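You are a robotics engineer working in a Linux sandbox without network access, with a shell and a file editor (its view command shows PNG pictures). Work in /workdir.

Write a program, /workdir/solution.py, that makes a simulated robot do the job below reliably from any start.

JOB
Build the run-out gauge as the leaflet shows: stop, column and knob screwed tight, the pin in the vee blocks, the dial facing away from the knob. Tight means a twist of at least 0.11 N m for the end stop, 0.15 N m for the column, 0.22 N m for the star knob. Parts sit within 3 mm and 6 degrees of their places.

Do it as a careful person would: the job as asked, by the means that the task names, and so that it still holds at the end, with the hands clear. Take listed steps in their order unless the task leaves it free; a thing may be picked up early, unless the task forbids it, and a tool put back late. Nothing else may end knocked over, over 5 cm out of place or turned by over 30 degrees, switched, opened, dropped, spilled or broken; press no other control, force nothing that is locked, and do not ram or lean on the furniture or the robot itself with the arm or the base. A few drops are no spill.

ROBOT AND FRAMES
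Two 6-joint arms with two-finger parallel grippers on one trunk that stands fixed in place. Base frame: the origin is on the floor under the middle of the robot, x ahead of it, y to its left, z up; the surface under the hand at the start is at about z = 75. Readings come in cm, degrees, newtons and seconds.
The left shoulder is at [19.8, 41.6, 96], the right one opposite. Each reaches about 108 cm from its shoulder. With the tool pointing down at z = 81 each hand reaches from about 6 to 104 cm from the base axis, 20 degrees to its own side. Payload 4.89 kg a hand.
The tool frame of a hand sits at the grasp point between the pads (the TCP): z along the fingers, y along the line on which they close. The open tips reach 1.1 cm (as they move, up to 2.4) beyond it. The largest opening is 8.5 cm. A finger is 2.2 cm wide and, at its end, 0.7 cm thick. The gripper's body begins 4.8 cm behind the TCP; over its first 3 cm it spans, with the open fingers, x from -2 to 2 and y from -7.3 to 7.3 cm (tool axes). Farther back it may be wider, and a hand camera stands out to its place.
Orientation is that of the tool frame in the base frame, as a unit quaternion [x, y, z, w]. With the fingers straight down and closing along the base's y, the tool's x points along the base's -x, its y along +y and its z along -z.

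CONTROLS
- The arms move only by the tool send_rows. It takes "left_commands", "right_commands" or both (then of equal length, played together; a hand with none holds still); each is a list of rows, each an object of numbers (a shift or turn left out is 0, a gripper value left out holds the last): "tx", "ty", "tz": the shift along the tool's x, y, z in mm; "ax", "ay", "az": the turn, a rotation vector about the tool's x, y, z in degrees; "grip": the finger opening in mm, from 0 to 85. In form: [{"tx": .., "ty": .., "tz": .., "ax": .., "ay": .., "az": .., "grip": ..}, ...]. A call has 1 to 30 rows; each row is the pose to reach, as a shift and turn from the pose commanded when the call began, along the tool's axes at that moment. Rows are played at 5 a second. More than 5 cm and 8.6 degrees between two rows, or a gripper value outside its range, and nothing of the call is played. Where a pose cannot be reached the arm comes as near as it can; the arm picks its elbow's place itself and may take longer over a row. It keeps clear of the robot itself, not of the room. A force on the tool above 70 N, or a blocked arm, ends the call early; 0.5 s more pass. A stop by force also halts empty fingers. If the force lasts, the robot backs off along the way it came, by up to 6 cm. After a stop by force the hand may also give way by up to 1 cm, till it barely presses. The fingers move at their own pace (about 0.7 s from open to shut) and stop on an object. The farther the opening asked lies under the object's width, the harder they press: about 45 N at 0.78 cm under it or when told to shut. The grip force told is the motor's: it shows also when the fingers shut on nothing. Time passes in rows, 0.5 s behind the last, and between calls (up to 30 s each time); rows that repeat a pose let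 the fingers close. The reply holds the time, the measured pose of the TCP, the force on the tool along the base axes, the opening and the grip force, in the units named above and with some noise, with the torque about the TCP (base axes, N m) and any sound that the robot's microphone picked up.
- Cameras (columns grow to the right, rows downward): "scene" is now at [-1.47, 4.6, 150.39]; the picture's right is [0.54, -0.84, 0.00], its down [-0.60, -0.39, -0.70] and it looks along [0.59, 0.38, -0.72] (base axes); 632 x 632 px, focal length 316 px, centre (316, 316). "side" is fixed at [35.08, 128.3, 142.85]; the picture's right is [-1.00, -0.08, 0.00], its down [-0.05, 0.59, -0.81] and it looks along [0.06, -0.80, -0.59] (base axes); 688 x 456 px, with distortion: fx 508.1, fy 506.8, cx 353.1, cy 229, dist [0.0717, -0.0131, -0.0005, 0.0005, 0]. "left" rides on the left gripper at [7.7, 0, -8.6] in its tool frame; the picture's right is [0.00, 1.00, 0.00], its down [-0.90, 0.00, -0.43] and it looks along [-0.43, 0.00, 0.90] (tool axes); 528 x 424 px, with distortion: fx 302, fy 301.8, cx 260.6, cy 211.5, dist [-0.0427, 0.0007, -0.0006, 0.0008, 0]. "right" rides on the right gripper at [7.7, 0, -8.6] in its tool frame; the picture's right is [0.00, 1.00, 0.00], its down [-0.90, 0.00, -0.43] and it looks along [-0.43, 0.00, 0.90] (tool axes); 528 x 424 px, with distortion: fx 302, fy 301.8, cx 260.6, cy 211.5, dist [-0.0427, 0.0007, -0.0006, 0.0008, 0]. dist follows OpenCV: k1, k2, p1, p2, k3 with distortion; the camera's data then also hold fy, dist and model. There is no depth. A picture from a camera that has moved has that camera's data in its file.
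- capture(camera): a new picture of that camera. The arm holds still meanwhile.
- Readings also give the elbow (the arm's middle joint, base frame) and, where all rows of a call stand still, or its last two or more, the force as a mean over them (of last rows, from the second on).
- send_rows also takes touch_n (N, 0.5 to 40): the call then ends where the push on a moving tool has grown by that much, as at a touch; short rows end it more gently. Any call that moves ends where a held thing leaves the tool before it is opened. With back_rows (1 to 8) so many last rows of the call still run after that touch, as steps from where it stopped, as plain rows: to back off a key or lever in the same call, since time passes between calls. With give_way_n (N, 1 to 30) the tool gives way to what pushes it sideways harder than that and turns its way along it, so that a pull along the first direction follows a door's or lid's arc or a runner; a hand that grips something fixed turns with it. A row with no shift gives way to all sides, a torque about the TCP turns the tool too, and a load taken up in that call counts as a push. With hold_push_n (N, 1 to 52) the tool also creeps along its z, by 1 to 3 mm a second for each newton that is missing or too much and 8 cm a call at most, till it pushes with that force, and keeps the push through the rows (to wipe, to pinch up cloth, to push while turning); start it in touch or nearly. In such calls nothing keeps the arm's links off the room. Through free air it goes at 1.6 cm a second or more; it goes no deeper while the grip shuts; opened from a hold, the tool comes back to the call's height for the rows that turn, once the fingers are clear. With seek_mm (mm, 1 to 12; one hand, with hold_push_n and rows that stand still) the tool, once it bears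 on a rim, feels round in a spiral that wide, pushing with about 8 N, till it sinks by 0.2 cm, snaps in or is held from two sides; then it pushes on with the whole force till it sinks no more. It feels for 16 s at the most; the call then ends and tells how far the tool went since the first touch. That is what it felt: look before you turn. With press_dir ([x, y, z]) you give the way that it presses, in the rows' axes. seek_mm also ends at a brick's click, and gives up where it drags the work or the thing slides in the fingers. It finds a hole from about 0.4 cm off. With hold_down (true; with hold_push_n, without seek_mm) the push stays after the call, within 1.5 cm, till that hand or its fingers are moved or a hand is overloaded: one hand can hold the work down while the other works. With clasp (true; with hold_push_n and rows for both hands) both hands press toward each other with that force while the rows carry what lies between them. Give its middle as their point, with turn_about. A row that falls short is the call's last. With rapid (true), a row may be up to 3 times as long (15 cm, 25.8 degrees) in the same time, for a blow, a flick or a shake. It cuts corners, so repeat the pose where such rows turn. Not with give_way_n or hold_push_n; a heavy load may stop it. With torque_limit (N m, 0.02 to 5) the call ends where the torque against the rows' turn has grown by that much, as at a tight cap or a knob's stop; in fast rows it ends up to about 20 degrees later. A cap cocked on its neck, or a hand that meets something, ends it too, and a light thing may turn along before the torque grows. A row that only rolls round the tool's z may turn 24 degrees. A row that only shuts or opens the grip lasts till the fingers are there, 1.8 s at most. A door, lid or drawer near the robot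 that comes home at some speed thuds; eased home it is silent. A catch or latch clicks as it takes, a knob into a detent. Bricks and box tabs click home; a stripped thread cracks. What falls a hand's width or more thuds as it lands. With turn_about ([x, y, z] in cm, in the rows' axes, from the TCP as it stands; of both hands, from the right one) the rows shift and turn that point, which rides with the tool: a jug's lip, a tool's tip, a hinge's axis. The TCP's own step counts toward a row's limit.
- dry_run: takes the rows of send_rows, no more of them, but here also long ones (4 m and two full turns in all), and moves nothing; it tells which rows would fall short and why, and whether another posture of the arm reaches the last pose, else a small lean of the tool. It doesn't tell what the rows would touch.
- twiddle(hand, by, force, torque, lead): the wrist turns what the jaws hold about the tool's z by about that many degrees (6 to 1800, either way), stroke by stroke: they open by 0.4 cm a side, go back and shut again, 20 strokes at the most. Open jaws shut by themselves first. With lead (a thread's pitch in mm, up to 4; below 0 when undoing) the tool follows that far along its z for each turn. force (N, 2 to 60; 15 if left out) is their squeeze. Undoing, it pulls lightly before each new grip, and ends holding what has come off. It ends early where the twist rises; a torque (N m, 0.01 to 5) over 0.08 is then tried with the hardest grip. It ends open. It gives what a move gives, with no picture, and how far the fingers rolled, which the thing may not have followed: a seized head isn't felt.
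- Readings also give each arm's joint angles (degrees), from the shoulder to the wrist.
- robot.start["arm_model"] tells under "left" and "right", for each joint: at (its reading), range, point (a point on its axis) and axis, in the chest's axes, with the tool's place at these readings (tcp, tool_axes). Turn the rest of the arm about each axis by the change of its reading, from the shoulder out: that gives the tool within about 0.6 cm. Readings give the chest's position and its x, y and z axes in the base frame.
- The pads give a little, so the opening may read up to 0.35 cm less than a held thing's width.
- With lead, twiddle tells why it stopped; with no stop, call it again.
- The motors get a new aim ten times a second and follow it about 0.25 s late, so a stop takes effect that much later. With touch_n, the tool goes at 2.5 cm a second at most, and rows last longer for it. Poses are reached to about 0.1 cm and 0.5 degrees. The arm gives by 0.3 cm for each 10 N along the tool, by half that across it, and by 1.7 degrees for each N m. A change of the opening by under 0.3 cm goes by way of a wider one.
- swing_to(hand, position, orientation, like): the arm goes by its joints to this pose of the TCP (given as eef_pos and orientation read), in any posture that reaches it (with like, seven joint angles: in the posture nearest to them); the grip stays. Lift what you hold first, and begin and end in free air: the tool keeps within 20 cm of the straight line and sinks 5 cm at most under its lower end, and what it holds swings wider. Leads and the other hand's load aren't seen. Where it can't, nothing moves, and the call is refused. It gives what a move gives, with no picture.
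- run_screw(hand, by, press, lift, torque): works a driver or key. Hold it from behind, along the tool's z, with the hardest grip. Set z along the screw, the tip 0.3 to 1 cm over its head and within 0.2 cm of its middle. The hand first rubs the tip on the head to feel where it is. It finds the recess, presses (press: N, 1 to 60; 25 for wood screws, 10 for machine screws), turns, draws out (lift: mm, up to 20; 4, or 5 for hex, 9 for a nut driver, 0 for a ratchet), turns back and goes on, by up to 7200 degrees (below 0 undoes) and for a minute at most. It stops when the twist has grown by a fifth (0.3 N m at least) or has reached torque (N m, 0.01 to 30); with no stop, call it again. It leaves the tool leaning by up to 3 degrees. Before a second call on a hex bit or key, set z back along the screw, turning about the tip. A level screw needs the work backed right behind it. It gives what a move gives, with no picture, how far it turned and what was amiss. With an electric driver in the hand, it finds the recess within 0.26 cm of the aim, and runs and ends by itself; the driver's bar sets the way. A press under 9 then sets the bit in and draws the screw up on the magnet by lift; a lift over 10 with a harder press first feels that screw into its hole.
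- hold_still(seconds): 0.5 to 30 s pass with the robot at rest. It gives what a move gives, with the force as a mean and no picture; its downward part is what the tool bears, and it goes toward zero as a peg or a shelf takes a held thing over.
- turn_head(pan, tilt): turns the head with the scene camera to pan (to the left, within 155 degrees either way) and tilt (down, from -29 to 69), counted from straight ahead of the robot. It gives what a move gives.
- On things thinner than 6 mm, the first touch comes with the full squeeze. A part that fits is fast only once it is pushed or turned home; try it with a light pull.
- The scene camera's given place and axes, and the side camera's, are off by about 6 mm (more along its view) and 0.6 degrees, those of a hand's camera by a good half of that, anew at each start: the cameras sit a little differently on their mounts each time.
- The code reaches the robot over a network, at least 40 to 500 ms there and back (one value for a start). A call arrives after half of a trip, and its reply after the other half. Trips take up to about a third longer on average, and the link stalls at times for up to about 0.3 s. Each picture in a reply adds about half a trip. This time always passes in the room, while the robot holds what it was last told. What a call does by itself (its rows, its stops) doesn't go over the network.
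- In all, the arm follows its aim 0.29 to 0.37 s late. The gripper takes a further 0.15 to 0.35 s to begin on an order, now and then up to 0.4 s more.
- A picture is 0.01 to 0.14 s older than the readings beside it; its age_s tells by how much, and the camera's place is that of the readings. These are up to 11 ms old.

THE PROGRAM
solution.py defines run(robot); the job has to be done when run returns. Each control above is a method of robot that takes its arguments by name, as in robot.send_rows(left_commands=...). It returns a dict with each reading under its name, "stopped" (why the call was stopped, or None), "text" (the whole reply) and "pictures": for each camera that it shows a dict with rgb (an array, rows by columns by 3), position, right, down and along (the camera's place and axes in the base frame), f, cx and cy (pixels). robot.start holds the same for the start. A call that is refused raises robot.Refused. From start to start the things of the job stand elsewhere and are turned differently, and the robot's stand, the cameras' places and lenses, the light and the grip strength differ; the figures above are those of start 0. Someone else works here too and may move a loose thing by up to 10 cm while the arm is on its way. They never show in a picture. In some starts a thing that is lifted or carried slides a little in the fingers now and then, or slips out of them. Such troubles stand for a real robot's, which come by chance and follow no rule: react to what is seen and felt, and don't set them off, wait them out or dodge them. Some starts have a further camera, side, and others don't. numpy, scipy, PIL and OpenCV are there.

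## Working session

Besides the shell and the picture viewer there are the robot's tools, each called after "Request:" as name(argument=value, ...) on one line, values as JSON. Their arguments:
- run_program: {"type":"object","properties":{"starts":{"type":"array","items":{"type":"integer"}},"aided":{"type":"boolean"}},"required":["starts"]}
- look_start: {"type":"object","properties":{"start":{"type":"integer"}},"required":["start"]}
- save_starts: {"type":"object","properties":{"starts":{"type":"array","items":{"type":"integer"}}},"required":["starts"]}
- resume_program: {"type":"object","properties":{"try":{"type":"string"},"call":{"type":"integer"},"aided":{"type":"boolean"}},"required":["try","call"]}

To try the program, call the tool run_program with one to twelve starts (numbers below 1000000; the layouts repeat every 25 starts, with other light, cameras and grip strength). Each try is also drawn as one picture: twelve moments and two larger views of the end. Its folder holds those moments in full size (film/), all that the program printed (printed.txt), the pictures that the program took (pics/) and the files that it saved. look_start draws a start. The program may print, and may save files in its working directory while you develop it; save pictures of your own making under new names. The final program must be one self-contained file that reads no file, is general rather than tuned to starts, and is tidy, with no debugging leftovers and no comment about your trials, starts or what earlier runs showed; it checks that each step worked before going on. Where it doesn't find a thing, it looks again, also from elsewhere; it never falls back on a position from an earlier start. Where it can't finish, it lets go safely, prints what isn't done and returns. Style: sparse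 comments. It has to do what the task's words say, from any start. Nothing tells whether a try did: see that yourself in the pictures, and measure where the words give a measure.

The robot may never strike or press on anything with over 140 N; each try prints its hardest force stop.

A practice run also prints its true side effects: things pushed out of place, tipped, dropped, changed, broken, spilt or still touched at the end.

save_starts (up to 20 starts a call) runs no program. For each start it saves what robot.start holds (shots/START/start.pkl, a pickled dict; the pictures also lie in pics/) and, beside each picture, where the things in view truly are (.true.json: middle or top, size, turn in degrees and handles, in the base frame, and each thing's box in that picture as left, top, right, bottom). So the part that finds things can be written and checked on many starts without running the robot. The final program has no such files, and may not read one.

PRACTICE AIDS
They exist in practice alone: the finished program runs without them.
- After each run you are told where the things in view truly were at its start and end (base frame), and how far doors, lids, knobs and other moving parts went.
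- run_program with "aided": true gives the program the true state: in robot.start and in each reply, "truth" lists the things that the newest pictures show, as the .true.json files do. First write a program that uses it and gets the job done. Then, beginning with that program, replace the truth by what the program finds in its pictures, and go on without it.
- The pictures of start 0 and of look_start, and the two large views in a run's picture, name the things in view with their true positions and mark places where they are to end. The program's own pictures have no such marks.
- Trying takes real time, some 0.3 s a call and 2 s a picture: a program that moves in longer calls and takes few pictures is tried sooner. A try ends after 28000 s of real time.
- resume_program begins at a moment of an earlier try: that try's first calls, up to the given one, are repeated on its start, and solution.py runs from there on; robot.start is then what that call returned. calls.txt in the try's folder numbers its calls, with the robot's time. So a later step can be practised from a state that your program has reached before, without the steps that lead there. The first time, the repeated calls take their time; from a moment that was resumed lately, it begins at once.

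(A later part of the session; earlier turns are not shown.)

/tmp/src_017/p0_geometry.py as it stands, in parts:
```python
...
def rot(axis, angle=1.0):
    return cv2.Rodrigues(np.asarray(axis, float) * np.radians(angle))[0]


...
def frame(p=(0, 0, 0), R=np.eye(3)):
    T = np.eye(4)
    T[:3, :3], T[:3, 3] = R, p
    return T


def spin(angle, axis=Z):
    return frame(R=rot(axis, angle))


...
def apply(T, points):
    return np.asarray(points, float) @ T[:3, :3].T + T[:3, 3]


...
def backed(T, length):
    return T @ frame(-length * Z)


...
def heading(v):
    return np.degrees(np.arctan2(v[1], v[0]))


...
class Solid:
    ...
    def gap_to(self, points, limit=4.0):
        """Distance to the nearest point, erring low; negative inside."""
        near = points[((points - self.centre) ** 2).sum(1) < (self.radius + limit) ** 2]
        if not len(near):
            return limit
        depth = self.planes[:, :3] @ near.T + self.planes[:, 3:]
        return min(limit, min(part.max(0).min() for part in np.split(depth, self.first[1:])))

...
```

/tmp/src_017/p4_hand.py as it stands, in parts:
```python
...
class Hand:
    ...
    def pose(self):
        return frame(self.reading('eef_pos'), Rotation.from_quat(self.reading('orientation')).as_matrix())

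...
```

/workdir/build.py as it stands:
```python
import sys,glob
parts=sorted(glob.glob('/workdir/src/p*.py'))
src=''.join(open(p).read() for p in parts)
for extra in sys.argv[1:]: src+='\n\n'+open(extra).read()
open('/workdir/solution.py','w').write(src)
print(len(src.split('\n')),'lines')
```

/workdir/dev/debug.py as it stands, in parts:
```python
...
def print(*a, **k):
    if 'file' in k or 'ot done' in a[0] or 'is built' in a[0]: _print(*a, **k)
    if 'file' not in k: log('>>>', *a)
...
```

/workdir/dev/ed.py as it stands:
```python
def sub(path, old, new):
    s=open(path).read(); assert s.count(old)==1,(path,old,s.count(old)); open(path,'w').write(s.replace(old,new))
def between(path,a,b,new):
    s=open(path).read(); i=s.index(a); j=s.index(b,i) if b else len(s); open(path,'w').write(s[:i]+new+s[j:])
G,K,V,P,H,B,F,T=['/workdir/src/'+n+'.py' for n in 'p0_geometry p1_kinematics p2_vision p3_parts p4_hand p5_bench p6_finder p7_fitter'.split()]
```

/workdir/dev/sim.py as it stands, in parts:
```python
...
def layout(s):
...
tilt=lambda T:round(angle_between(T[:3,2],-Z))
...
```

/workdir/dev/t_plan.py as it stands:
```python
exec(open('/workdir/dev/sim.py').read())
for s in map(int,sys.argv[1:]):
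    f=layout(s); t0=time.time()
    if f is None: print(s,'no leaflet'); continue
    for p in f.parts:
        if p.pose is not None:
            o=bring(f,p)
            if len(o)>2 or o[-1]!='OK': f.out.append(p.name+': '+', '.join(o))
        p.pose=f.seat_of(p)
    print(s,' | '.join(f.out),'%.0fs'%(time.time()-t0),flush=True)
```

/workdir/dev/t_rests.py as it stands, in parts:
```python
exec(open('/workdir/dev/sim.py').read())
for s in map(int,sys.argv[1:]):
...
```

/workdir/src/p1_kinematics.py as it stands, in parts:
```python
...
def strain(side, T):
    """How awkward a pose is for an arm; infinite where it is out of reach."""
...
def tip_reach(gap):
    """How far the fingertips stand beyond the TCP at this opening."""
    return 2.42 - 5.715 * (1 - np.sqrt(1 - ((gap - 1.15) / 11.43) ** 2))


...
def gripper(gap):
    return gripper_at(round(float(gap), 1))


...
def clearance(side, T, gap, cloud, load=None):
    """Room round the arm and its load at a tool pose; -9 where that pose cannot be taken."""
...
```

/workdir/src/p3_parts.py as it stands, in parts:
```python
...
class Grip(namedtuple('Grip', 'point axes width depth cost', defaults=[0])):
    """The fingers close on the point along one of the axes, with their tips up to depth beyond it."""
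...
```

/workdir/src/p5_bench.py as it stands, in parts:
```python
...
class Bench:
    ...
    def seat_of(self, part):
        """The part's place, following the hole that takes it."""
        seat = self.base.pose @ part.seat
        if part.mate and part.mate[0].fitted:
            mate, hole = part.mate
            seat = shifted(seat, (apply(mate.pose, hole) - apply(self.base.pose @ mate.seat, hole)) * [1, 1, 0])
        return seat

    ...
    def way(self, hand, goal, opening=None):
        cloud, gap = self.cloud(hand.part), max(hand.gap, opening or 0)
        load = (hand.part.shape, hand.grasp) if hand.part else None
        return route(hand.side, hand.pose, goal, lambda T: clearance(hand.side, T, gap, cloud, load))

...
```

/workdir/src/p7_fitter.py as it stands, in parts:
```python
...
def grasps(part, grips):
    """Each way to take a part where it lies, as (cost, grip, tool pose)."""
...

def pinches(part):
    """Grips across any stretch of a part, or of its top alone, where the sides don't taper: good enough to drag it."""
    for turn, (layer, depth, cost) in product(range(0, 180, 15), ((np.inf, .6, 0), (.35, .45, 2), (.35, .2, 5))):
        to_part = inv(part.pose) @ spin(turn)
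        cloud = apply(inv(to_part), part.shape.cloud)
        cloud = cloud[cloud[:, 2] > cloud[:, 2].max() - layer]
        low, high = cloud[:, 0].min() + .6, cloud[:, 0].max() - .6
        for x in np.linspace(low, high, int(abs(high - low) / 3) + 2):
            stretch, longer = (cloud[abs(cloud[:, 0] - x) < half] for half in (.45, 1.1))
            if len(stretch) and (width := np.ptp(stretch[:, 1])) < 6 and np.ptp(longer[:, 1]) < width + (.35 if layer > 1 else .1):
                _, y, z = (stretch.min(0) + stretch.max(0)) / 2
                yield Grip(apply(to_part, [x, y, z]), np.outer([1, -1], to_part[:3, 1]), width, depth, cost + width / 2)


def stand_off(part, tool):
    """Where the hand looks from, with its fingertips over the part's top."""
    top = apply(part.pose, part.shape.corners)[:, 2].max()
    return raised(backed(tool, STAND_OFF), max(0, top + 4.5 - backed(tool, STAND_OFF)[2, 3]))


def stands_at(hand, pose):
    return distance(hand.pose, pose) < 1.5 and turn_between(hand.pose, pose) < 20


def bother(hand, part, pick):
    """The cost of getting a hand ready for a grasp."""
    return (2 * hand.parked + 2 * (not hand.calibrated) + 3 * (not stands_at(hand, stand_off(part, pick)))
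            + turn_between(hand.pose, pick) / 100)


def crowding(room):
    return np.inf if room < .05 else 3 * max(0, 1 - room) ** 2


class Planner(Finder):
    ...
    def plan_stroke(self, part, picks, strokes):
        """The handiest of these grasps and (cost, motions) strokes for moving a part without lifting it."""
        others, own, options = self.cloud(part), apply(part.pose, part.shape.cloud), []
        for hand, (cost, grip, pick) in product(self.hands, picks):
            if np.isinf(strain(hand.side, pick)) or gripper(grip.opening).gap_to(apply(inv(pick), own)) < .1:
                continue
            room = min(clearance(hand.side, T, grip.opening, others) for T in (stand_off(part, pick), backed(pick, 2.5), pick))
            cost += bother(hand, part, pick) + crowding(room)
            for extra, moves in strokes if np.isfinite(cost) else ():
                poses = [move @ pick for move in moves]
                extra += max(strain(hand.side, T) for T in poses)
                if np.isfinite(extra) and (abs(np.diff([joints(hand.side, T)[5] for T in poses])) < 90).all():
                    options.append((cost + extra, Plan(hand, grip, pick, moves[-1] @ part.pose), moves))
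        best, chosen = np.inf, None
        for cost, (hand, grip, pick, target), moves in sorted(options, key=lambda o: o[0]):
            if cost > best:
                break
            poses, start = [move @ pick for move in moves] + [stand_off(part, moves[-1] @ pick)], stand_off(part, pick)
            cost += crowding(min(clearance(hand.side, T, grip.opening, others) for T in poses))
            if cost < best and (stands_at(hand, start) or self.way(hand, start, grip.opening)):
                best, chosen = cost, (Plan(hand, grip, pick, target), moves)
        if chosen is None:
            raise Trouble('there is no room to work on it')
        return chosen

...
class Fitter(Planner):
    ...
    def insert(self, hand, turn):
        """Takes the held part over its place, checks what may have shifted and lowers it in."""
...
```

```bash
cd /workdir && python3 build.py && cat > /tmp/t9.py <<'EOF'
exec(open('/workdir/dev/sim.py').read())
s=int(sys.argv[1]); f=layout(s); k=int(sys.argv[2])
for p in f.parts[:k]: p.pose=f.seat_of(p)
part=f.parts[k]; L=f.leaflet.pose; print(part.name, part.pose[:3,3], apply(inv(L),part.pose[:3,3]))
cloud = f.cloud(part); own=apply(part.pose, part.shape.cloud)
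G=list(pinches(part)); print(len(G), len(part.shape.cloud))
best=[]
for hand in f.hands:
    for cost,grip,pick in grasps(part,G):
        st=strain(hand.side,pick)
        if np.isinf(st): continue
        g=gripper(grip.opening).gap_to(apply(inv(pick), own))
        room=min(clearance(hand.side, T, grip.opening, cloud) for T in (stand_off(part, pick), backed(pick, 2.5), pick))
        best.append((round(min(room,g),2),round(room,2),round(g,2),hand.side,tilt(pick),round(grip.width,2),grip.depth,np.round(grip.point,1).tolist(),round(heading(L[:3,:3].T@pick[:3,2]))))
for b in sorted(best,reverse=True)[:8]: print('    ',str(b).replace('np.float64',''))
print(sorted({(round(g.width,1),g.depth) for g in G}).__str__().replace('np.float64',''))
EOF
(python3 /tmp/t9.py 8 12 > /tmp/o8 & python3 /tmp/t9.py 21 8 > /tmp/o21; wait); cat /tmp/o8 /tmp/o21; grep -n "def surface" -A16 src/p0*.py; grep -n "self.cloud" src/p2*.py
```

```text
1984 lines
dial indicator [73.47 18.92 75.3 ] [18.67 -3.49  0.3 ]
31 471
     ((-0.36), (-0.36), (0.71), 'left', 60, (4.39), 0.45, [0.0, 0.0, 1.5], 148)
     ((-0.36), (-0.36), (0.71), 'left', 60, (4.39), 0.2, [0.0, 0.0, 1.5], 148)
     ((-0.37), (-0.37), (0.71), 'right', 45, (4.39), 0.2, [0.0, 0.0, 1.5], 148)
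     ((-0.37), (-0.37), (0.71), 'right', 45, (4.39), 0.2, [0.0, 0.0, 1.5], 148)
     ((-0.37), (-0.37), (0.71), 'left', 45, (4.39), 0.2, [0.0, 0.0, 1.5], 148)
     ((-0.37), (-0.37), (0.71), 'left', 45, (4.39), 0.2, [0.0, 0.0, 1.5], 148)
     ((-0.39), (-0.39), (0.71), 'right', 45, (4.39), 0.2, [0.0, 0.0, 1.5], 133)
     ((-0.39), (-0.39), (0.71), 'left', 45, (4.39), 0.2, [0.0, 0.0, 1.5], 133)
[((3.8), 0.6), ((4.2), 0.6), ((4.4), 0.2), ((4.4), 0.45), ((4.4), 0.6)]
gauge arm [98.5  6.3 75. ] [-15.35 -21.98   0.  ]
20 842
     ((-5.88), (-5.88), (0.7), 'right', 45, (3.11), 0.2, [-0.0, -6.6, 1.1], -147)
     ((-5.88), (-5.88), (0.7), 'right', 45, (3.11), 0.2, [-0.0, -6.6, 1.1], -147)
     ((-6.0), (-6.0), (0.63), 'right', 45, (3.11), 0.45, [-0.0, -6.6, 1.1], -147)
     ((-6.0), (-6.0), (0.63), 'right', 45, (3.11), 0.45, [-0.0, -6.6, 1.1], -147)
     ((-6.2), (-6.2), (0.6), 'right', 45, (3.11), 0.6, [-0.0, -6.6, 0.6], -147)
     ((-6.2), (-6.2), (0.6), 'right', 45, (3.11), 0.6, [-0.0, -6.6, 0.6], -147)
     ((-6.77), (-6.77), (0.7), 'right', 60, (3.11), 0.45, [-0.0, -6.6, 1.1], -147)
     ((-6.85), (-6.85), (0.7), 'right', 60, (3.11), 0.2, [-0.0, -6.6, 1.1], -147)
[((3.0), 0.6), ((3.1), 0.2), ((3.1), 0.45), ((3.1), 0.6), ((3.2), 0.6)]
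177:    def surface(self, pitch):
178-        points = []
179-        for hull in self.hulls:
180-            for a, b, c in hull.points[hull.simplices]:
181-                n = int(max(norm(b - a), norm(c - a), norm(c - b)) / pitch * 1.5) + 1
182-                u, v = np.triu_indices(n + 1)
183-                points.append(a + np.outer(u, b - a) / n + np.outer(v - u, c - a) / n)
184-        points = np.vstack(points)
185-        return points[np.unique(np.round(points / pitch), axis=0, return_index=True)[1]]
32:        self.cloud = self.surface(.4 if self.radius < 8 else .6 if self.radius < 15 else 1.2)
```

```bash
cd /workdir && python3 - <<'EOF'
import sys; sys.path.insert(0,'dev')
from ed import *
s=open(T).read()
a=s.index('def pinches(part'); b=s.index('def stand_off(')
s=s[:a]+'''def pinches(part):
    """Grips across any stretch of a part, or of its top alone, where the sides don't taper: good enough to drag it."""
    for turn, (layer, depth, cost) in product(range(0, 180, 15), ((np.inf, .6, 0), (.15, .6, 2), (.15, .35, 5))):
        to_part = inv(part.pose) @ spin(turn)
        cloud = apply(inv(to_part), part.shape.cloud)
        cloud = cloud[cloud[:, 2] > cloud[:, 2].max() - layer]
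        low, high = cloud[:, 0].min() + .6, cloud[:, 0].max() - .6
        for x in np.linspace(low, high, int(abs(high - low) / 3) + 2):
            halves = [cloud[abs(cloud[:, 0] - x - side) < .55] for side in (-.55, .55)]
            stretch = np.vstack(halves)
            if all(map(len, halves)) and np.ptp([np.ptp(half[:, 1]) for half in halves]) < .35:
                (_, y, z), width = (stretch.min(0) + stretch.max(0)) / 2, np.ptp(stretch[:, 1])
                if width < 6:
                    yield Grip(apply(to_part, [x, y, z]), np.outer([1, -1], to_part[:3, 1]), width, depth, cost + width / 2)


'''+s[b:]
open(T,'w').write(s)
EOF
python3 build.py; (python3 /tmp/t9.py 8 12 > /tmp/o8 & python3 /tmp/t9.py 21 8 > /tmp/o21; wait); cat /tmp/o8 /tmp/o21
```

```text
1986 lines
dial indicator [73.47 18.92 75.3 ] [18.67 -3.49  0.3 ]
30 471
     ((-0.36), (-0.36), (0.71), 'left', 60, (4.39), 0.6, [0.0, 0.0, 1.5], 148)
     ((-0.36), (-0.36), (0.71), 'left', 60, (4.39), 0.35, [0.0, 0.0, 1.5], 148)
     ((-0.43), (-0.43), (0.71), 'right', 45, (4.39), 0.35, [0.0, 0.0, 1.5], 148)
     ((-0.43), (-0.43), (0.71), 'right', 45, (4.39), 0.35, [0.0, 0.0, 1.5], 148)
     ((-0.43), (-0.43), (0.71), 'right', 45, (4.39), 0.35, [0.0, 0.0, 1.5], 133)
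     ((-0.43), (-0.43), (0.71), 'left', 45, (4.39), 0.35, [0.0, 0.0, 1.5], 148)
     ((-0.43), (-0.43), (0.71), 'left', 45, (4.39), 0.35, [0.0, 0.0, 1.5], 148)
     ((-0.43), (-0.43), (0.71), 'left', 45, (4.39), 0.35, [0.0, 0.0, 1.5], 133)
[((4.4), 0.35), ((4.4), 0.6), ((4.6), 0.6)]
gauge arm [98.5  6.3 75. ] [-15.35 -21.98   0.  ]
74 842
     ((0.7), 4.0, (0.7), 'left', 45, (5.3), 0.35, [0.1, 3.7, 1.2], 78)
     ((0.7), 4.0, (0.7), 'left', 45, (5.3), 0.35, [0.1, 3.7, 1.2], 78)
     ((0.7), 4.0, (0.7), 'left', 45, (4.01), 0.35, [0.0, -4.2, 1.2], 63)
     ((0.7), 4.0, (0.7), 'left', 45, (4.01), 0.35, [0.0, -4.2, 1.2], 63)
     ((0.7), 4.0, (0.7), 'left', 30, (5.3), 0.35, [0.1, 3.7, 1.2], 78)
     ((0.7), 4.0, (0.7), 'left', 30, (5.3), 0.35, [0.1, 3.7, 1.2], 78)
     ((0.68), 4.0, (0.68), 'left', 45, (4.03), 0.35, [0.1, -1.4, 1.2], 63)
     ((0.68), 4.0, (0.68), 'left', 45, (4.03), 0.35, [0.1, -1.4, 1.2], 63)
[((3.1), 0.35), ((3.1), 0.6), ((3.2), 0.35), ((3.2), 0.6), ((3.3), 0.6), ((3.8), 0.35), ((3.8), 0.6), ((3.9), 0.35), ((3.9), 0.6), ((4.0), 0.35), ((4.0), 0.6), ((4.1), 0.6), ((5.1), 0.35), ((5.1), 0.6), ((5.2), 0.35), ((5.2), 0.6), ((5.3), 0.35), ((5.3), 0.6), ((5.5), 0.6)]
```

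```bash
cd /workdir && cat > /tmp/t8d.py <<'EOF'
exec(open('/workdir/dev/sim.py').read())
f=layout(8)
for p in f.parts[:-1]: p.pose=f.seat_of(p)
part=f.parts[-1]; L=f.leaflet.pose
centre = apply(part.pose, part.shape.centre)
cloud = f.cloud(part); own=apply(part.pose, part.shape.cloud)
cloud=cloud[norm(cloud-centre,axis=1)<45]
for off in (0,.5,1):
 for op in (5.2,5.8):
  best=[]
  for hd in range(90,150,5):
    for tl in (45,52,60,66,72):
      for flip in (0,180):
       for h_ in (.4,.8,1.1):
          z=rot(Z,hd)@np.array([np.sin(np.radians(tl)),0,-np.cos(np.radians(tl))]); y=rot(Z,hd)@Y
          R=np.c_[np.cross(y,z),y,z]@rot(Z,flip)
          corner=R@np.array([-1.1*np.sign(R[2,0]),0,tip_reach(4.4)])
          T=frame(apply(part.pose,[0,0,h_])-off*(rot(Z,hd)@X)-corner,R)
          for h in f.hands:
            if np.isinf(strain(h.side,T)): continue
            r=[clearance(h.side,P,op,cloud) for P in (T,backed(T,2.5),stand_off(part,T))]
            g=gripper(op).gap_to(apply(inv(T),own))
            best.append((round(float(min(r+[g+.2])),2),np.round(r,2).tolist(),round(float(g),2),h.side,tl,flip,h_,round(heading(L[:3,:3].T@z))))
  print(off,op)
  for b in sorted(best,reverse=True)[:3]: print('   ',b)
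EOF
python3 /tmp/t8d.py
```

```text
0 5.2
    (0.17, [0.25, 0.75, 2.91], -0.03, 'right', 66, 180, 1.1, -152)
    (0.12, [0.14, 0.33, 2.72], -0.08, 'right', 66, 180, 0.8, -162)
    (0.09, [0.09, 0.45, 2.83], 0.04, 'right', 66, 180, 1.1, -157)
0 5.8
    (0.11, [0.18, 0.68, 2.99], -0.09, 'right', 66, 180, 0.8, -152)
    (0.04, [0.04, 0.63, 2.99], 0.04, 'right', 66, 180, 1.1, -152)
    (0.0, [0.01, 0.51, 2.83], -0.2, 'right', 66, 180, 0.8, -157)
0.5 5.2
    (0.32, [0.34, 0.94, 3.32], 0.12, 'right', 66, 180, 1.1, -152)
    (0.25, [0.25, 0.78, 3.14], 0.14, 'right', 66, 180, 1.1, -157)
    (0.17, [0.46, 0.99, 3.32], -0.03, 'right', 66, 180, 0.8, -152)
0.5 5.8
    (0.21, [0.21, 0.88, 3.43], 0.08, 'right', 66, 180, 0.8, -152)
    (0.13, [0.13, 0.71, 3.26], -0.03, 'right', 66, 180, 0.8, -157)
    (0.11, [0.39, 1.05, 3.43], -0.09, 'right', 66, 180, 0.4, -152)
1 5.2
    (0.51, [0.51, 1.33, 3.63], 0.41, 'right', 66, 180, 0.8, -152)
    (0.46, [0.66, 1.41, 3.63], 0.26, 'right', 66, 180, 0.4, -152)
    (0.39, [0.39, 1.14, 3.63], 0.44, 'right', 66, 180, 1.1, -152)
1 5.8
    (0.43, [0.43, 1.41, 3.66], 0.37, 'right', 66, 180, 0.4, -152)
    (0.36, [0.36, 1.14, 3.35], 0.3, 'right', 60, 180, 0.4, -152)
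    (0.32, [0.32, 1.32, 3.66], 0.53, 'right', 66, 180, 0.8, -152)
```

```bash
cd /workdir && python3 - <<'EOF'
import sys; sys.path.insert(0,'dev')
from ed import *
sub(T,"((np.inf, .6, 0), (.15, .6, 2), (.15, .35, 5))","((np.inf, .6, 0), (.15, 1.1, 2), (.15, .6, 4))")
sub(T,"""        low, high = cloud[:, 0].min() + .6, cloud[:, 0].max() - .6
        for x in np.linspace(low, high, int(abs(high - low) / 3) + 2):""","""        for x in np.linspace(cloud[:, 0].min() + .4, cloud[:, 0].max() - .4, 5):""")
sub(T,"for half in halves]) < .35:","for half in halves]) < .5:")
EOF
python3 build.py; (python3 /tmp/t9.py 8 12 > /tmp/o8; python3 dev/t_plan.py 8 >> /tmp/o8 & python3 dev/t_plan.py 21 > /tmp/o21; wait); cat /tmp/o8 /tmp/o21
```

```text
1985 lines
dial indicator [73.47 18.92 75.3 ] [18.67 -3.49  0.3 ]
44 471
     ((-0.1), (-0.1), (0.58), 'right', 45, (0.75), 0.6, [-0.4, -5.7, 0.8], 103)
     ((-0.1), (-0.1), (0.58), 'left', 45, (0.75), 0.6, [-0.4, -5.7, 0.8], 103)
     ((-0.13), (-0.13), (0.42), 'right', 30, (0.75), 0.6, [-0.4, -5.7, 0.8], 103)
     ((-0.13), (-0.13), (0.42), 'right', 30, (0.75), 0.6, [-0.4, -5.7, 0.8], 103)
     ((-0.13), (-0.13), (0.42), 'left', 30, (0.75), 0.6, [-0.4, -5.7, 0.8], 103)
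     ((-0.13), (-0.13), (0.42), 'left', 30, (0.75), 0.6, [-0.4, -5.7, 0.8], 103)
     ((-0.27), (-0.27), (0.33), 'right', 15, (0.75), 0.6, [-0.4, -5.7, 0.8], 103)
     ((-0.27), (-0.27), (0.33), 'left', 15, (0.75), 0.6, [-0.4, -5.7, 0.8], 103)
[((0.4), 0.6), ((0.8), 0.6), ((1.0), 0.6), ((1.2), 0.6), ((1.4), 0.6), ((4.4), 0.6), ((4.4), 1.1), ((4.6), 0.6), ((4.8), 0.6), ((4.9), 0.6), ((5.0), 0.6)]
8 dial indicator: FAIL 44s
21 gauge arm: drag l30 w5.3, r g1 30>30, OK 47s
```

```bash
cd /workdir && python3 - <<'EOF'
import sys; sys.path.insert(0,'dev')
from ed import *
s=open(T).read()
a=s.index('            stretch = np.vstack(halves)'); b=s.index('def stand_off(')
s=s[:a]+'''            if all(map(len, halves)):
                stretch, taper = np.vstack(halves), np.ptp([np.ptp(half[:, 1]) for half in halves])
                (_, y, z), width = (stretch.min(0) + stretch.max(0)) / 2, np.ptp(stretch[:, 1])
                if width < 5.5 and taper < .8:
                    yield Grip(apply(to_part, [x, y, z]), np.outer([1, -1], to_part[:3, 1]), width, depth, cost + 2 * width + 5 * taper)


'''+s[b:]
open(T,'w').write(s)
EOF
python3 build.py; (python3 /tmp/t9.py 8 12 > /tmp/o8; python3 dev/t_plan.py 8 >> /tmp/o8 & python3 dev/t_plan.py 21 > /tmp/o21; wait); cat /tmp/o8 /tmp/o21
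```

```text
1985 lines
dial indicator [73.47 18.92 75.3 ] [18.67 -3.49  0.3 ]
92 471
     ((0.13), (0.13), (0.34), 'right', 60, (4.39), 0.6, [0.9, -0.1, 1.5], -152)
     ((0.06), (0.17), (0.06), 'right', 45, (4.39), 1.1, [0.9, -0.1, 1.5], -152)
     ((0.04), (0.04), (0.42), 'right', 45, (4.39), 0.6, [0.9, -0.1, 1.5], -152)
     ((-0.03), (0.03), (-0.03), 'right', 60, (4.39), 1.1, [0.9, -0.1, 1.5], -152)
     ((-0.1), (-0.1), (0.58), 'right', 45, (0.75), 0.6, [-0.4, -5.7, 0.8], 103)
     ((-0.1), (-0.1), (0.58), 'left', 45, (0.75), 0.6, [-0.4, -5.7, 0.8], 103)
     ((-0.13), (-0.13), (0.42), 'right', 30, (0.75), 0.6, [-0.4, -5.7, 0.8], 103)
     ((-0.13), (-0.13), (0.42), 'right', 30, (0.75), 0.6, [-0.4, -5.7, 0.8], 103)
[((0.4), 0.6), ((0.8), 0.6), ((1.0), 0.6), ((1.2), 0.6), ((1.4), 0.6), ((4.2), 0.6), ((4.4), 0.6), ((4.4), 1.1), ((4.6), 0.6), ((4.8), 0.6), ((4.9), 0.6), ((5.0), 0.6), ((5.1), 0.6), ((5.3), 0.6)]
8 dial indicator: drag r60 w4.4, l g0 45>45 rest0, l g0 45>45, OK 73s
21 gauge arm: drag l45 w3.9, r g1 30>30, OK 48s
```

```bash
cd /workdir && python3 - <<'EOF'
import sys; sys.path.insert(0,'dev')
from ed import *
sub(T,"""def crowding(room):
    return np.inf if room < .05 else 3 * max(0, 1 - room) ** 2
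""","""def crowding(room, least=.05):
    return np.inf if room < least else 3 * max(0, 1 - room) ** 2 + 30 * max(0, .05 - room)
""")
sub(T,"cost += bother(hand, part, pick) + crowding(room)","cost += bother(hand, part, pick) + crowding(room, -.25)")
sub(T,"cost += crowding(min(clearance(hand.side, T, grip.opening, others) for T in poses))\n            if cost < best and (stands_at(hand, start) or self.way(hand, start, grip.opening))","cost += crowding(min(clearance(hand.side, T, grip.opening, others) for T in poses), -.25)\n            if cost < best and (stands_at(hand, start) or self.way(hand, start, grip.opening))")
EOF
python3 build.py;  python3 dev/t_plan.py 8;  python3 build.py dev/debug.py
```

```text
1985 lines
8 dial indicator: drag r60 w4.4, l g0 45>45 rest0, l g0 45>45, OK 67s
2070 lines
```

Request:
run_program(starts=[8,2,21,24,10,12,14,15], aided=true)

```text
start 8: the program ran to its end; ended at 2212 s after 703 calls; force stops 0; side effects: none; picture: runs/020_start8/film.png
truly, at the start (base frame, cm): gauge base middle [53.5, 45.6, 76.8], turned 93.0 degrees; vee block middle [52.8, 69.8, 77.1], turned 9.0 degrees; vee block middle [43.2, 69.7, 77.1], turned 15.0 degrees; setting pin middle [41.4, 58.9, 75.6], turned 16.0 degrees; guide rod middle [52.3, 14.7, 79.6], turned -88.0 degrees; thick spacer middle [41.3, 36.8, 75.7], turned -146.0 degrees; thin spacer middle [40.2, 47.7, 75.5], turned 89.0 degrees; gauge arm middle [56.5, 81.1, 75.6], turned -92.0 degrees; washer middle [52.4, 9.9, 80.4], turned -88.0 degrees; stem bush middle [45.4, 1.0, 76.0], turned 85.0 degrees; dial indicator middle [72.1, 18.0, 76.1], turned -56.0 degrees; end stop middle [56.9, 58.9, 77.1], turned -164.0 degrees; column middle [62.2, 60.4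, 79.1], turned -146.0 degrees; star knob middle [57.8, 25.1, 76.3], turned -5.0 degrees; parts holder middle [52.5, 9.2, 77.6], turned -88.0 degrees; outer plate middle [61.0, 97.4, 77.0], turned 0.0 degrees
truly, at the end (base frame, cm): gauge base middle [53.5, 45.6, 76.8], turned 93.0 degrees; vee block middle [58.2, 47.6, 78.4], turned 93.0 degrees; vee block middle [58.4, 44.1, 78.4], turned -87.0 degrees; setting pin middle [58.3, 46.0, 80.5], turned 3.0 degrees; guide rod middle [47.5, 45.3, 80.5], turned -54.0 degrees; thick spacer middle [51.8, 45.5, 81.3], turned -126.0 degrees; thin spacer middle [51.8, 45.5, 82.5], turned 77.0 degrees; gauge arm middle [52.9, 45.6, 83.6], turned 94.0 degrees; washer middle [51.8, 45.5, 84.4], turned -55.0 degrees; stem bush middle [58.3, 46.0, 84.0], turned 133.0 degrees; dial indicator middle [72.1, 18.0, 76.1], turned -56.0 degrees; end stop middle [58.5, 42.4, 79.6], turned -168.0 degrees; column middle [51.8, 45.5, 81.7], turned -71.0 degrees; star knob middle [51.8, 45.5, 85.9], turned -31.0 degrees
Not done: dial indicator

start 2: the program ran to its end; ended at 1286 s after 411 calls; force stops 0; side effects: none; picture: runs/020_start2/film.png
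truly, at the start (base frame, cm): gauge base middle [75.0, 9.2, 76.8], turned 65.0 degrees; vee block middle [68.7, 25.3, 77.1], turned -64.0 degrees; vee block middle [78.3, 38.1, 77.1], turned -20.0 degrees; setting pin middle [82.8, 29.9, 75.6], turned -63.0 degrees; guide rod middle [55.8, -15.0, 79.6], turned -124.0 degrees; thick spacer middle [49.3, 3.3, 75.7], turned 60.0 degrees; thin spacer middle [39.7, 7.1, 75.5], turned -100.0 degrees; gauge arm middle [91.6, 21.2, 75.6], turned 92.0 degrees; washer middle [53.1, -19.0, 80.4], turned -124.0 degrees; stem bush middle [59.0, 6.2, 76.0], turned 32.0 degrees; dial indicator middle [61.4, -2.2, 75.8], turned -90.0 degrees; end stop middle [61.1, 30.1, 77.1], turned -58.0 degrees; column middle [60.4, 22.2, 79.1], turned -31.0 degrees; star knob middle [64.8, -11.3, 76.3], turned -59.0 degrees; parts holder middle [52.7, -19.6, 77.6], turned -124.0 degrees; leaflet middle [92.8, -10.8, 88.3], turned -122.0 degrees
truly, at the end (base frame, cm): gauge base middle [75.0, 9.2, 76.8], turned 65.0 degrees; vee block middle [78.7, 5.7, 78.4], turned -115.0 degrees; vee block middle [80.1, 8.7, 78.4], turned 65.0 degrees; setting pin middle [79.5, 7.4, 80.5], turned 155.0 degrees; guide rod middle [69.6, 11.8, 80.5], turned -103.0 degrees; thick spacer middle [73.5, 10.0, 81.3], turned 81.0 degrees; thin spacer middle [73.5, 10.0, 82.5], turned -82.0 degrees; gauge arm middle [74.5, 9.5, 83.6], turned 64.0 degrees; washer middle [73.5, 10.0, 84.4], turned -104.0 degrees; stem bush middle [79.4, 7.2, 84.0], turned 35.0 degrees; dial indicator middle [79.4, 7.2, 85.7], turned 64.0 degrees; end stop middle [77.9, 4.0, 79.6], turned -83.0 degrees; column middle [73.5, 10.0, 81.7], turned 5.0 degrees; star knob middle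 [73.5, 10.0, 85.9], turned -82.0 degrees
The gauge is built.

start 21: the program ran to its end; ended at 1540 s after 486 calls; force stops 0; side effects: none; picture: runs/020_start21/film.png
truly, at the start (base frame, cm): gauge base middle [81.7, -5.9, 76.8], turned -143.0 degrees; vee block middle [86.7, 9.3, 77.1], turned -15.0 degrees; vee block middle [83.8, 29.1, 77.1], turned -37.0 degrees; setting pin middle [94.3, 24.4, 75.6], turned -72.0 degrees; guide rod middle [63.8, -10.9, 79.6], turned -114.0 degrees; thick spacer middle [82.0, 15.9, 75.7], turned 76.0 degrees; thin spacer middle [47.6, -9.2, 75.5], turned -59.0 degrees; gauge arm middle [98.5, 6.3, 75.6], turned -8.0 degrees; washer middle [61.9, -15.3, 80.4], turned -114.0 degrees; stem bush middle [66.7, -27.2, 76.0], turned 20.0 degrees; dial indicator middle [42.7, -20.3, 75.8], turned 33.0 degrees; end stop middle [67.5, 4.3, 77.1], turned 167.0 degrees; column middle [59.9, -2.1, 79.1], turned -39.0 degrees; star knob middle [64.0, 9.5, 76.3], turned 149.0 degrees; parts holder middle [61.6, -15.9, 77.6], turned -114.0 degrees
truly, at the end (base frame, cm): gauge base middle [81.7, -5.9, 76.8], turned -143.0 degrees; vee block middle [77.4, -3.1, 78.4], turned 37.0 degrees; vee block middle [80.2, -1.1, 78.4], turned -143.0 degrees; setting pin middle [78.7, -2.2, 80.5], turned 127.0 degrees; guide rod middle [85.3, -10.8, 80.5], turned -100.0 degrees; thick spacer middle [82.7, -7.3, 81.3], turned 121.0 degrees; thin spacer middle [82.7, -7.3, 82.5], turned -66.0 degrees; gauge arm middle [82.1, -6.5, 83.6], turned -143.0 degrees; washer middle [82.7, -7.3, 84.4], turned -84.0 degrees; stem bush middle [78.8, -2.1, 84.0], turned 40.0 degrees; dial indicator middle [78.8, -2.1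, 85.7], turned -143.0 degrees; end stop middle [81.6, 0.0, 79.6], turned 166.0 degrees; column middle [82.7, -7.3, 81.7], turned -68.0 degrees; star knob middle [82.7, -7.3, 85.9], turned 97.0 degrees
The gauge is built.

start 24: the program ran to its end; ended at 1661 s after 519 calls; force stops 0; side effects: none; picture: runs/020_start24/film.png
truly, at the start (base frame, cm): gauge base middle [75.3, -22.1, 76.8], turned 51.0 degrees; vee block middle [82.4, 18.1, 77.1], turned -70.0 degrees; vee block middle [98.9, 10.0, 77.1], turned -44.0 degrees; setting pin middle [80.3, 4.4, 75.6], turned -29.0 degrees; guide rod middle [56.1, -21.9, 79.6], turned -125.0 degrees; thick spacer middle [70.6, -34.3, 75.7], turned -6.0 degrees; thin spacer middle [49.8, -41.2, 75.5], turned -84.0 degrees; gauge arm middle [89.3, -4.9, 75.6], turned -84.0 degrees; washer middle [53.4, -25.8, 80.4], turned -125.0 degrees; stem bush middle [58.0, -40.3, 76.0], turned 173.0 degrees; dial indicator middle [51.7, -14.1, 75.8], turned 148.0 degrees; end stop middle [56.4, -4.7, 77.1], turned -130.0 degrees; column middle [96.9, 20.1, 79.1], turned 117.0 degrees; star knob middle [63.4, 4.4, 76.3], turned 99.0 degrees; parts holder middle [53.0, -26.4, 77.6], turned -125.0 degrees
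truly, at the end (base frame, cm): gauge base middle [75.3, -22.1, 76.8], turned 51.0 degrees; vee block middle [78.0, -26.5, 78.4], turned -129.0 degrees; vee block middle [80.1, -23.8, 78.4], turned -129.0 degrees; setting pin middle [79.2, -25.0, 80.5], turned 141.0 degrees; guide rod middle [70.6, -18.4, 80.6], turned -117.0 degrees; thick spacer middle [74.0, -21.0, 81.3], turned 15.0 degrees; thin spacer middle [73.9, -21.1, 82.5], turned -63.0 degrees; gauge arm middle [74.9, -21.8, 83.6], turned 52.0 degrees; washer middle [74.0, -21.0, 84.4], turned 114.0 degrees; stem bush middle [79.1, -25.1, 84.0], turned -179.0 degrees; dial indicator middle [79.1, -25.1, 85.7], turned 50.0 degrees; end stop middle [76.9, -27.8, 79.6], turned -142.0 degrees; column middle [74.0, -21.1, 81.7], turned 68.0 degrees; star knob middle [74.0, -21.1, 85.9], turned 34.0 degrees
The gauge is built.

start 10: the program ran to its end; ended at 2036 s after 602 calls; force stops 0; side effects: none; picture: runs/020_start10/film.png
truly, at the start (base frame, cm): gauge base middle [48.2, 43.3, 76.8], turned 146.0 degrees; vee block middle [34.8, 58.7, 77.1], turned 30.0 degrees; vee block middle [40.4, 66.7, 77.1], turned 30.0 degrees; setting pin middle [44.9, 59.8, 75.6], turned 28.0 degrees; guide rod middle [59.6, 13.3, 79.6], turned -93.0 degrees; thick spacer middle [75.4, 4.8, 75.7], turned 138.0 degrees; thin spacer middle [50.8, 15.8, 75.5], turned -109.0 degrees; gauge arm middle [57.7, 69.8, 75.6], turned 131.0 degrees; washer middle [59.3, 8.5, 80.4], turned -93.0 degrees; stem bush middle [47.2, 21.9, 76.0], turned 31.0 degrees; dial indicator middle [49.2, -2.4, 75.8], turned -37.0 degrees; end stop middle [36.0, 66.9, 77.1], turned 7.0 degrees; column middle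 [62.0, 22.9, 79.1], turned -99.0 degrees; star knob middle [54.3, 21.2, 76.3], turned -18.0 degrees; parts holder middle [59.2, 7.8, 77.6], turned -93.0 degrees
truly, at the end (base frame, cm): gauge base middle [48.2, 43.3, 76.8], turned 146.0 degrees; vee block middle [49.4, 48.2, 78.4], turned -34.0 degrees; vee block middle [52.2, 46.3, 78.4], turned -34.0 degrees; setting pin middle [50.7, 47.4, 80.5], turned 56.0 degrees; guide rod middle [44.8, 38.4, 80.5], turned -68.0 degrees; thick spacer middle [47.3, 41.9, 81.3], turned -171.0 degrees; thin spacer middle [47.3, 41.9, 82.5], turned -83.0 degrees; gauge arm middle [47.8, 42.8, 83.6], turned 147.0 degrees; washer middle [47.2, 41.9, 84.4], turned -62.0 degrees; stem bush middle [50.8, 47.4, 84.0], turned 59.0 degrees; dial indicator middle [53.5, 20.3, 76.6], turned -41.0 degrees; end stop middle [53.7, 45.4, 79.6], turned -28.0 degrees; column middle [47.2, 41.9, 81.7], turned -79.0 degrees; star knob middle [47.2, 41.9, 85.9], turned -38.0 degrees
Not done: dial indicator

start 12: the program ran to its end; ended at 1286 s after 400 calls; force stops 0; side effects: none; picture: runs/020_start12/film.png
truly, at the start (base frame, cm): gauge base middle [50.3, 42.4, 76.8], turned 40.0 degrees; vee block middle [38.7, 67.6, 77.1], turned -31.0 degrees; vee block middle [47.5, 76.7, 77.1], turned 26.0 degrees; setting pin middle [30.7, 66.4, 75.6], turned -12.0 degrees; guide rod middle [52.7, 12.7, 79.6], turned -88.0 degrees; thick spacer middle [35.9, 41.1, 75.7], turned 87.0 degrees; thin spacer middle [61.8, 2.9, 75.5], turned -180.0 degrees; gauge arm middle [60.0, 60.4, 75.6], turned -65.0 degrees; washer middle [52.9, 7.9, 80.4], turned -88.0 degrees; stem bush middle [59.4, 19.4, 76.0],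 turned 24.0 degrees; dial indicator middle [51.0, 21.6, 75.8], turned 63.0 degrees; end stop middle [36.0, 75.7, 77.1], turned -139.0 degrees; column middle [41.7, 20.8, 79.1], turned 86.0 degrees; star knob middle [32.2, 28.2, 76.3], turned 85.0 degrees; parts holder middle [52.9, 7.2, 77.6], turned -88.0 degrees; outer plate middle [56.0, 97.4, 77.0], turned 0.0 degrees
truly, at the end (base frame, cm): gauge base middle [50.3, 42.3, 76.8], turned 40.0 degrees; vee block middle [54.6, 39.8, 78.4], turned -140.0 degrees; vee block middle [52.0, 37.6, 78.4], turned 40.0 degrees; setting pin middle [53.4, 38.7, 80.5], turned 130.0 degrees; guide rod middle [46.4, 47.0, 80.6], turned -39.0 degrees; thick spacer middle [49.2, 43.6, 81.3], turned 96.0 degrees; thin spacer middle [49.2, 43.6, 82.5], turned -153.0 degrees; gauge arm middle [49.9, 42.8, 83.6], turned 41.0 degrees; washer middle [49.2, 43.7, 84.4], turned -48.0 degrees; stem bush middle [53.4, 38.8, 84.0], turned 39.0 degrees; dial indicator middle [53.4, 38.7, 85.7], turned 40.0 degrees; end stop middle [50.7, 36.4, 79.6], turned -179.0 degrees; column middle [49.2, 43.7, 81.7], turned 116.0 degrees; star knob middle [49.2, 43.6, 85.9], turned 52.0 degrees
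The gauge is built.

start 14: the program ran to its end; ended at 1345 s after 458 calls; force stops 0; side effects: none; picture: runs/020_start14/film.png
truly, at the start (base frame, cm): gauge base middle [73.0, 0.2, 76.8], turned 72.0 degrees; vee block middle [63.9, 20.5, 77.1], turned -78.0 degrees; vee block middle [72.1, 33.6, 77.1], turned -40.0 degrees; setting pin middle [83.8, 28.6, 75.6], turned -75.0 degrees; guide rod middle [56.9, -22.6, 79.6], turned -137.0 degrees; thick spacer middle [44.0, 1.2, 75.7], turned -168.0 degrees; thin spacer middle [38.6, -27.8, 75.5], turned -16.0 degrees; gauge arm middle [91.2, 15.2, 75.6], turned 150.0 degrees; washer middle [53.3, -25.9, 80.4], turned -137.0 degrees; stem bush middle [47.1, -17.3, 76.0], turned -49.0 degrees; dial indicator middle [58.2, -7.5, 75.8], turned 120.0 degrees; end stop middle [81.9, 15.8, 77.1], turned -124.0 degrees; column middle [60.6, 13.8, 79.1], turned -84.0 degrees; star knob middle [54.3, -3.1, 76.3], turned -81.0 degrees; parts holder middle [52.8, -26.3, 77.6], turned -137.0 degrees
truly, at the end (base frame, cm): gauge base middle [72.9, 0.2, 76.8], turned 71.0 degrees; vee block middle [76.9, -3.0, 78.4], turned -108.0 degrees; vee block middle [78.0, 0.3, 78.4], turned 72.0 degrees; setting pin middle [77.5, -1.3, 80.5], turned 162.0 degrees; guide rod middle [67.3, 2.1, 80.5], turned -120.0 degrees; thick spacer middle [71.3, 0.7, 81.3], turned -141.0 degrees; thin spacer middle [71.3, 0.7, 82.5], turned 10.0 degrees; gauge arm middle [72.4, 0.4, 83.6], turned 72.0 degrees; washer middle [71.4, 0.8, 84.4], turned -110.0 degrees; stem bush middle [77.5, -1.4, 84.0], turned -45.0 degrees; dial indicator middle [77.5, -1.4, 85.7], turned 71.0 degrees; end stop middle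 [76.4, -4.7, 79.6], turned -139.0 degrees; column middle [71.3, 0.7, 81.7], turned -109.0 degrees; star knob middle [71.3, 0.7, 85.9], turned -153.0 degrees
The gauge is built.

start 15: the program ran to its end; ended at 1252 s after 431 calls; force stops 0; side effects: none; picture: runs/020_start15/film.png
truly, at the start (base frame, cm): gauge base middle [50.1, 37.8, 76.8], turned 117.0 degrees; vee block middle [31.0, 56.7, 77.1], turned 6.0 degrees; vee block middle [28.3, 66.9, 77.1], turned 23.0 degrees; setting pin middle [38.3, 59.1, 75.6], turned 20.0 degrees; guide rod middle [51.8, 16.5, 79.6], turned -107.0 degrees; thick spacer middle [60.6, 18.1, 75.7], turned 113.0 degrees; thin spacer middle [29.2, 14.8, 75.5], turned 101.0 degrees; gauge arm middle [51.9, 75.2, 75.6], turned 30.0 degrees; washer middle [50.5, 11.9, 80.4], turned -107.0 degrees; stem bush middle [29.9, 9.8, 76.0], turned -158.0 degrees; dial indicator middle [38.1, 14.2, 75.8], turned 18.0 degrees; end stop middle [51.5, 59.7, 77.1], turned 58.0 degrees; column middle [39.6, 79.8, 79.1], turned 74.0 degrees; star knob middle [28.7, 35.4, 76.3], turned 112.0 degrees; parts holder middle [50.3, 11.2, 77.6], turned -107.0 degrees; leaflet middle [75.6, 28.7, 88.3], turned -92.0 degrees
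truly, at the end (base frame, cm): gauge base middle [50.0, 37.8, 76.8], turned 117.0 degrees; vee block middle [55.1, 38.5, 78.4], turned -63.0 degrees; vee block middle [53.6, 41.5, 78.4], turned 117.0 degrees; setting pin middle [54.3, 40.2, 80.5], turned 27.0 degrees; guide rod middle [44.7, 35.0, 80.6], turned -84.0 degrees; thick spacer middle [48.6, 37.0, 81.3], turned 138.0 degrees; thin spacer middle [48.6, 37.0, 82.5], turned 147.0 degrees; gauge arm middle [49.5, 37.5, 83.6], turned 119.0 degrees; washer middle [48.5, 37.0, 84.4], turned -77.0 degrees; stem bush middle [54.2, 40.1, 84.0], turned -116.0 degrees; dial indicator middle [54.3, 40.1, 85.7], turned 117.0 degrees; end stop middle [55.9, 36.9, 79.6], turned 44.0 degrees; column middle [48.5, 37.0, 81.7], turned 43.0 degrees; star knob middle [48.5, 37.0, 85.9], turned 70.0 degrees
The gauge is built.
```

```bash
cd /workdir; cp -r src /tmp/src_020; for s in 8 2 21 24 10 12 14 15; do echo "== $s"; grep ">>>" runs/020_start$s/log.txt | grep -v "is in place" | cut -c1-200; done; echo; awk '/PART dial/{f=1} f' runs/020_start8/log.txt | grep -v "   view" | cut -c1-230 | head -40
```

```text
== 8
 270    994 >>> With the column: it is no longer held right.
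 273    998 >>> Setting down the column: it is no longer held right.
 702   2200 >>> Stopped: the dial indicator could not be found.
 703   2212 >>> Not done: dial indicator
== 2
 114    383 >>> With the column: stopped in row 7 (left hand): the held thing left the tool; the commanded pose is now the measured one.
 411   1286 >>> The gauge is built.
== 21
 486   1539 >>> The gauge is built.
== 24
 519   1661 >>> The gauge is built.
== 10
 230    698 >>> With the thick spacer: the fingers shut on nothing.
 394   1194 >>> With the dial indicator: stopped in row 22 (left hand): the held thing left the tool; the commanded pose is now the measured one.
 600   2022 >>> Stopped: the dial indicator could not be found.
 602   2036 >>> Not done: dial indicator
== 12
 400   1286 >>> The gauge is built.
== 14
 458   1345 >>> The gauge is built.
== 15
 431   1252 >>> The gauge is built.

 552   1819 ==== PART dial indicator None seat (57.51 45.96 87.43 y93.0 t90.0) cpu 624
 555   1824   sweep dial indicator [124] []
 558   1830   sweep dial indicator [125] []
 561   1837   sweep dial indicator [126] ['0.11 (64.41 51.24 75.00 y151.9 t0.0)']
 564   1845   sweep dial indicator [127] []
 567   1852   sweep dial indicator [128] []
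 570   1859   sweep dial indicator [129] []
 573   1867   sweep dial indicator [130] []
 576   1874   sweep dial indicator [131] []
 579   1882   sweep dial indicator [132] []
 582   1889   sweep dial indicator [133] []
 585   1896   sweep dial indicator [134] []
 588   1903   sweep dial indicator [135] []
 591   1909   sweep dial indicator [136] ['0.10 (64.40 49.66 75.00 y156.1 t0.0)']
 594   1916   sweep dial indicator [137] []
 597   1923   sweep dial indicator [138] []
 600   1931   sweep dial indicator [139] []
 603   1938   sweep dial indicator [140] []
 606   1945   sweep dial indicator [141] []
 609   1954   sweep dial indicator [142] []
 612   1962   sweep dial indicator [143] []
 615   1970   sweep dial indicator [144] ['0.18 (59.88 39.41 77.50 y-74.2 t0.0)', '0.10 (59.48 94.30 75.00 y-80.8 t0.0)']
 621   1984   sweep dial indicator [145, 146] []
 621   1984   inspect dial indicator [59.88 39.41 78.3 ] False None
 621   1984   sweep dial indicator [144] ['0.10 (59.48 94.30 75.00 y-80.8 t0.0)']
 624   1999   sweep dial indicator [147] ['0.17 (64.57 37.18 75.00 y-100.2 t0.0)']
 630   2012   sweep dial indicator [148, 149] []
 630   2012   inspect dial indicator [64.57 37.18 75.8 ] False None
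 630   2012   sweep dial indicator [147] []
 633   2026   sweep dial indicator [150] []
 636   2033   sweep dial indicator [151] ['0.18 (47.09 38.03 77.50 y77.9 t0.0)', '0.13 (46.24 49.03 77.50 y-22.4 t0.0)']
 642   2046   sweep dial indicator [152, 153] []
 642   2046   inspect dial indicator [47.09 38.03 78.3 ] False None
 642   2046   sweep dial indicator [151] ['0.13 (46.24 49.03 77.50 y-22.4 t0.0)', '0.09 (46.13 49.03 77.50 y158.2 t0.0)']
 645   2060   sweep dial indicator [154] ['0.14 (59.17 94.49 75.00 y98.6 t0.0)', '0.10 (60.01 94.35 75.00 y105.0 t0.0)', '0.08 (60.06 94.42 75.00 y-123.7 t0.0)']
 648   2067   sweep dial indicator [155] []
 651   2074   sweep dial indicator [156] []
 654   2081   sweep dial indicator [157] ['0.24 (46.33 49.36 77.50 y-23.3 t0.0)', '0.05 (46.61 49.41 77.50 y111.0 t0.0)']
 660   2093   sweep dial indicator [158, 159] ['0.11 (46.49 40.62 77.50 y-156.5 t0.0)', '0.10 (45.97 40.49 77.50 y26.5 t0.0)', '0.09 (45.73 50.78 77.50 y-17.7 t0.0)']
 660   2093   inspect dial indicator [46.33 49.36 78.3 ] False None
```

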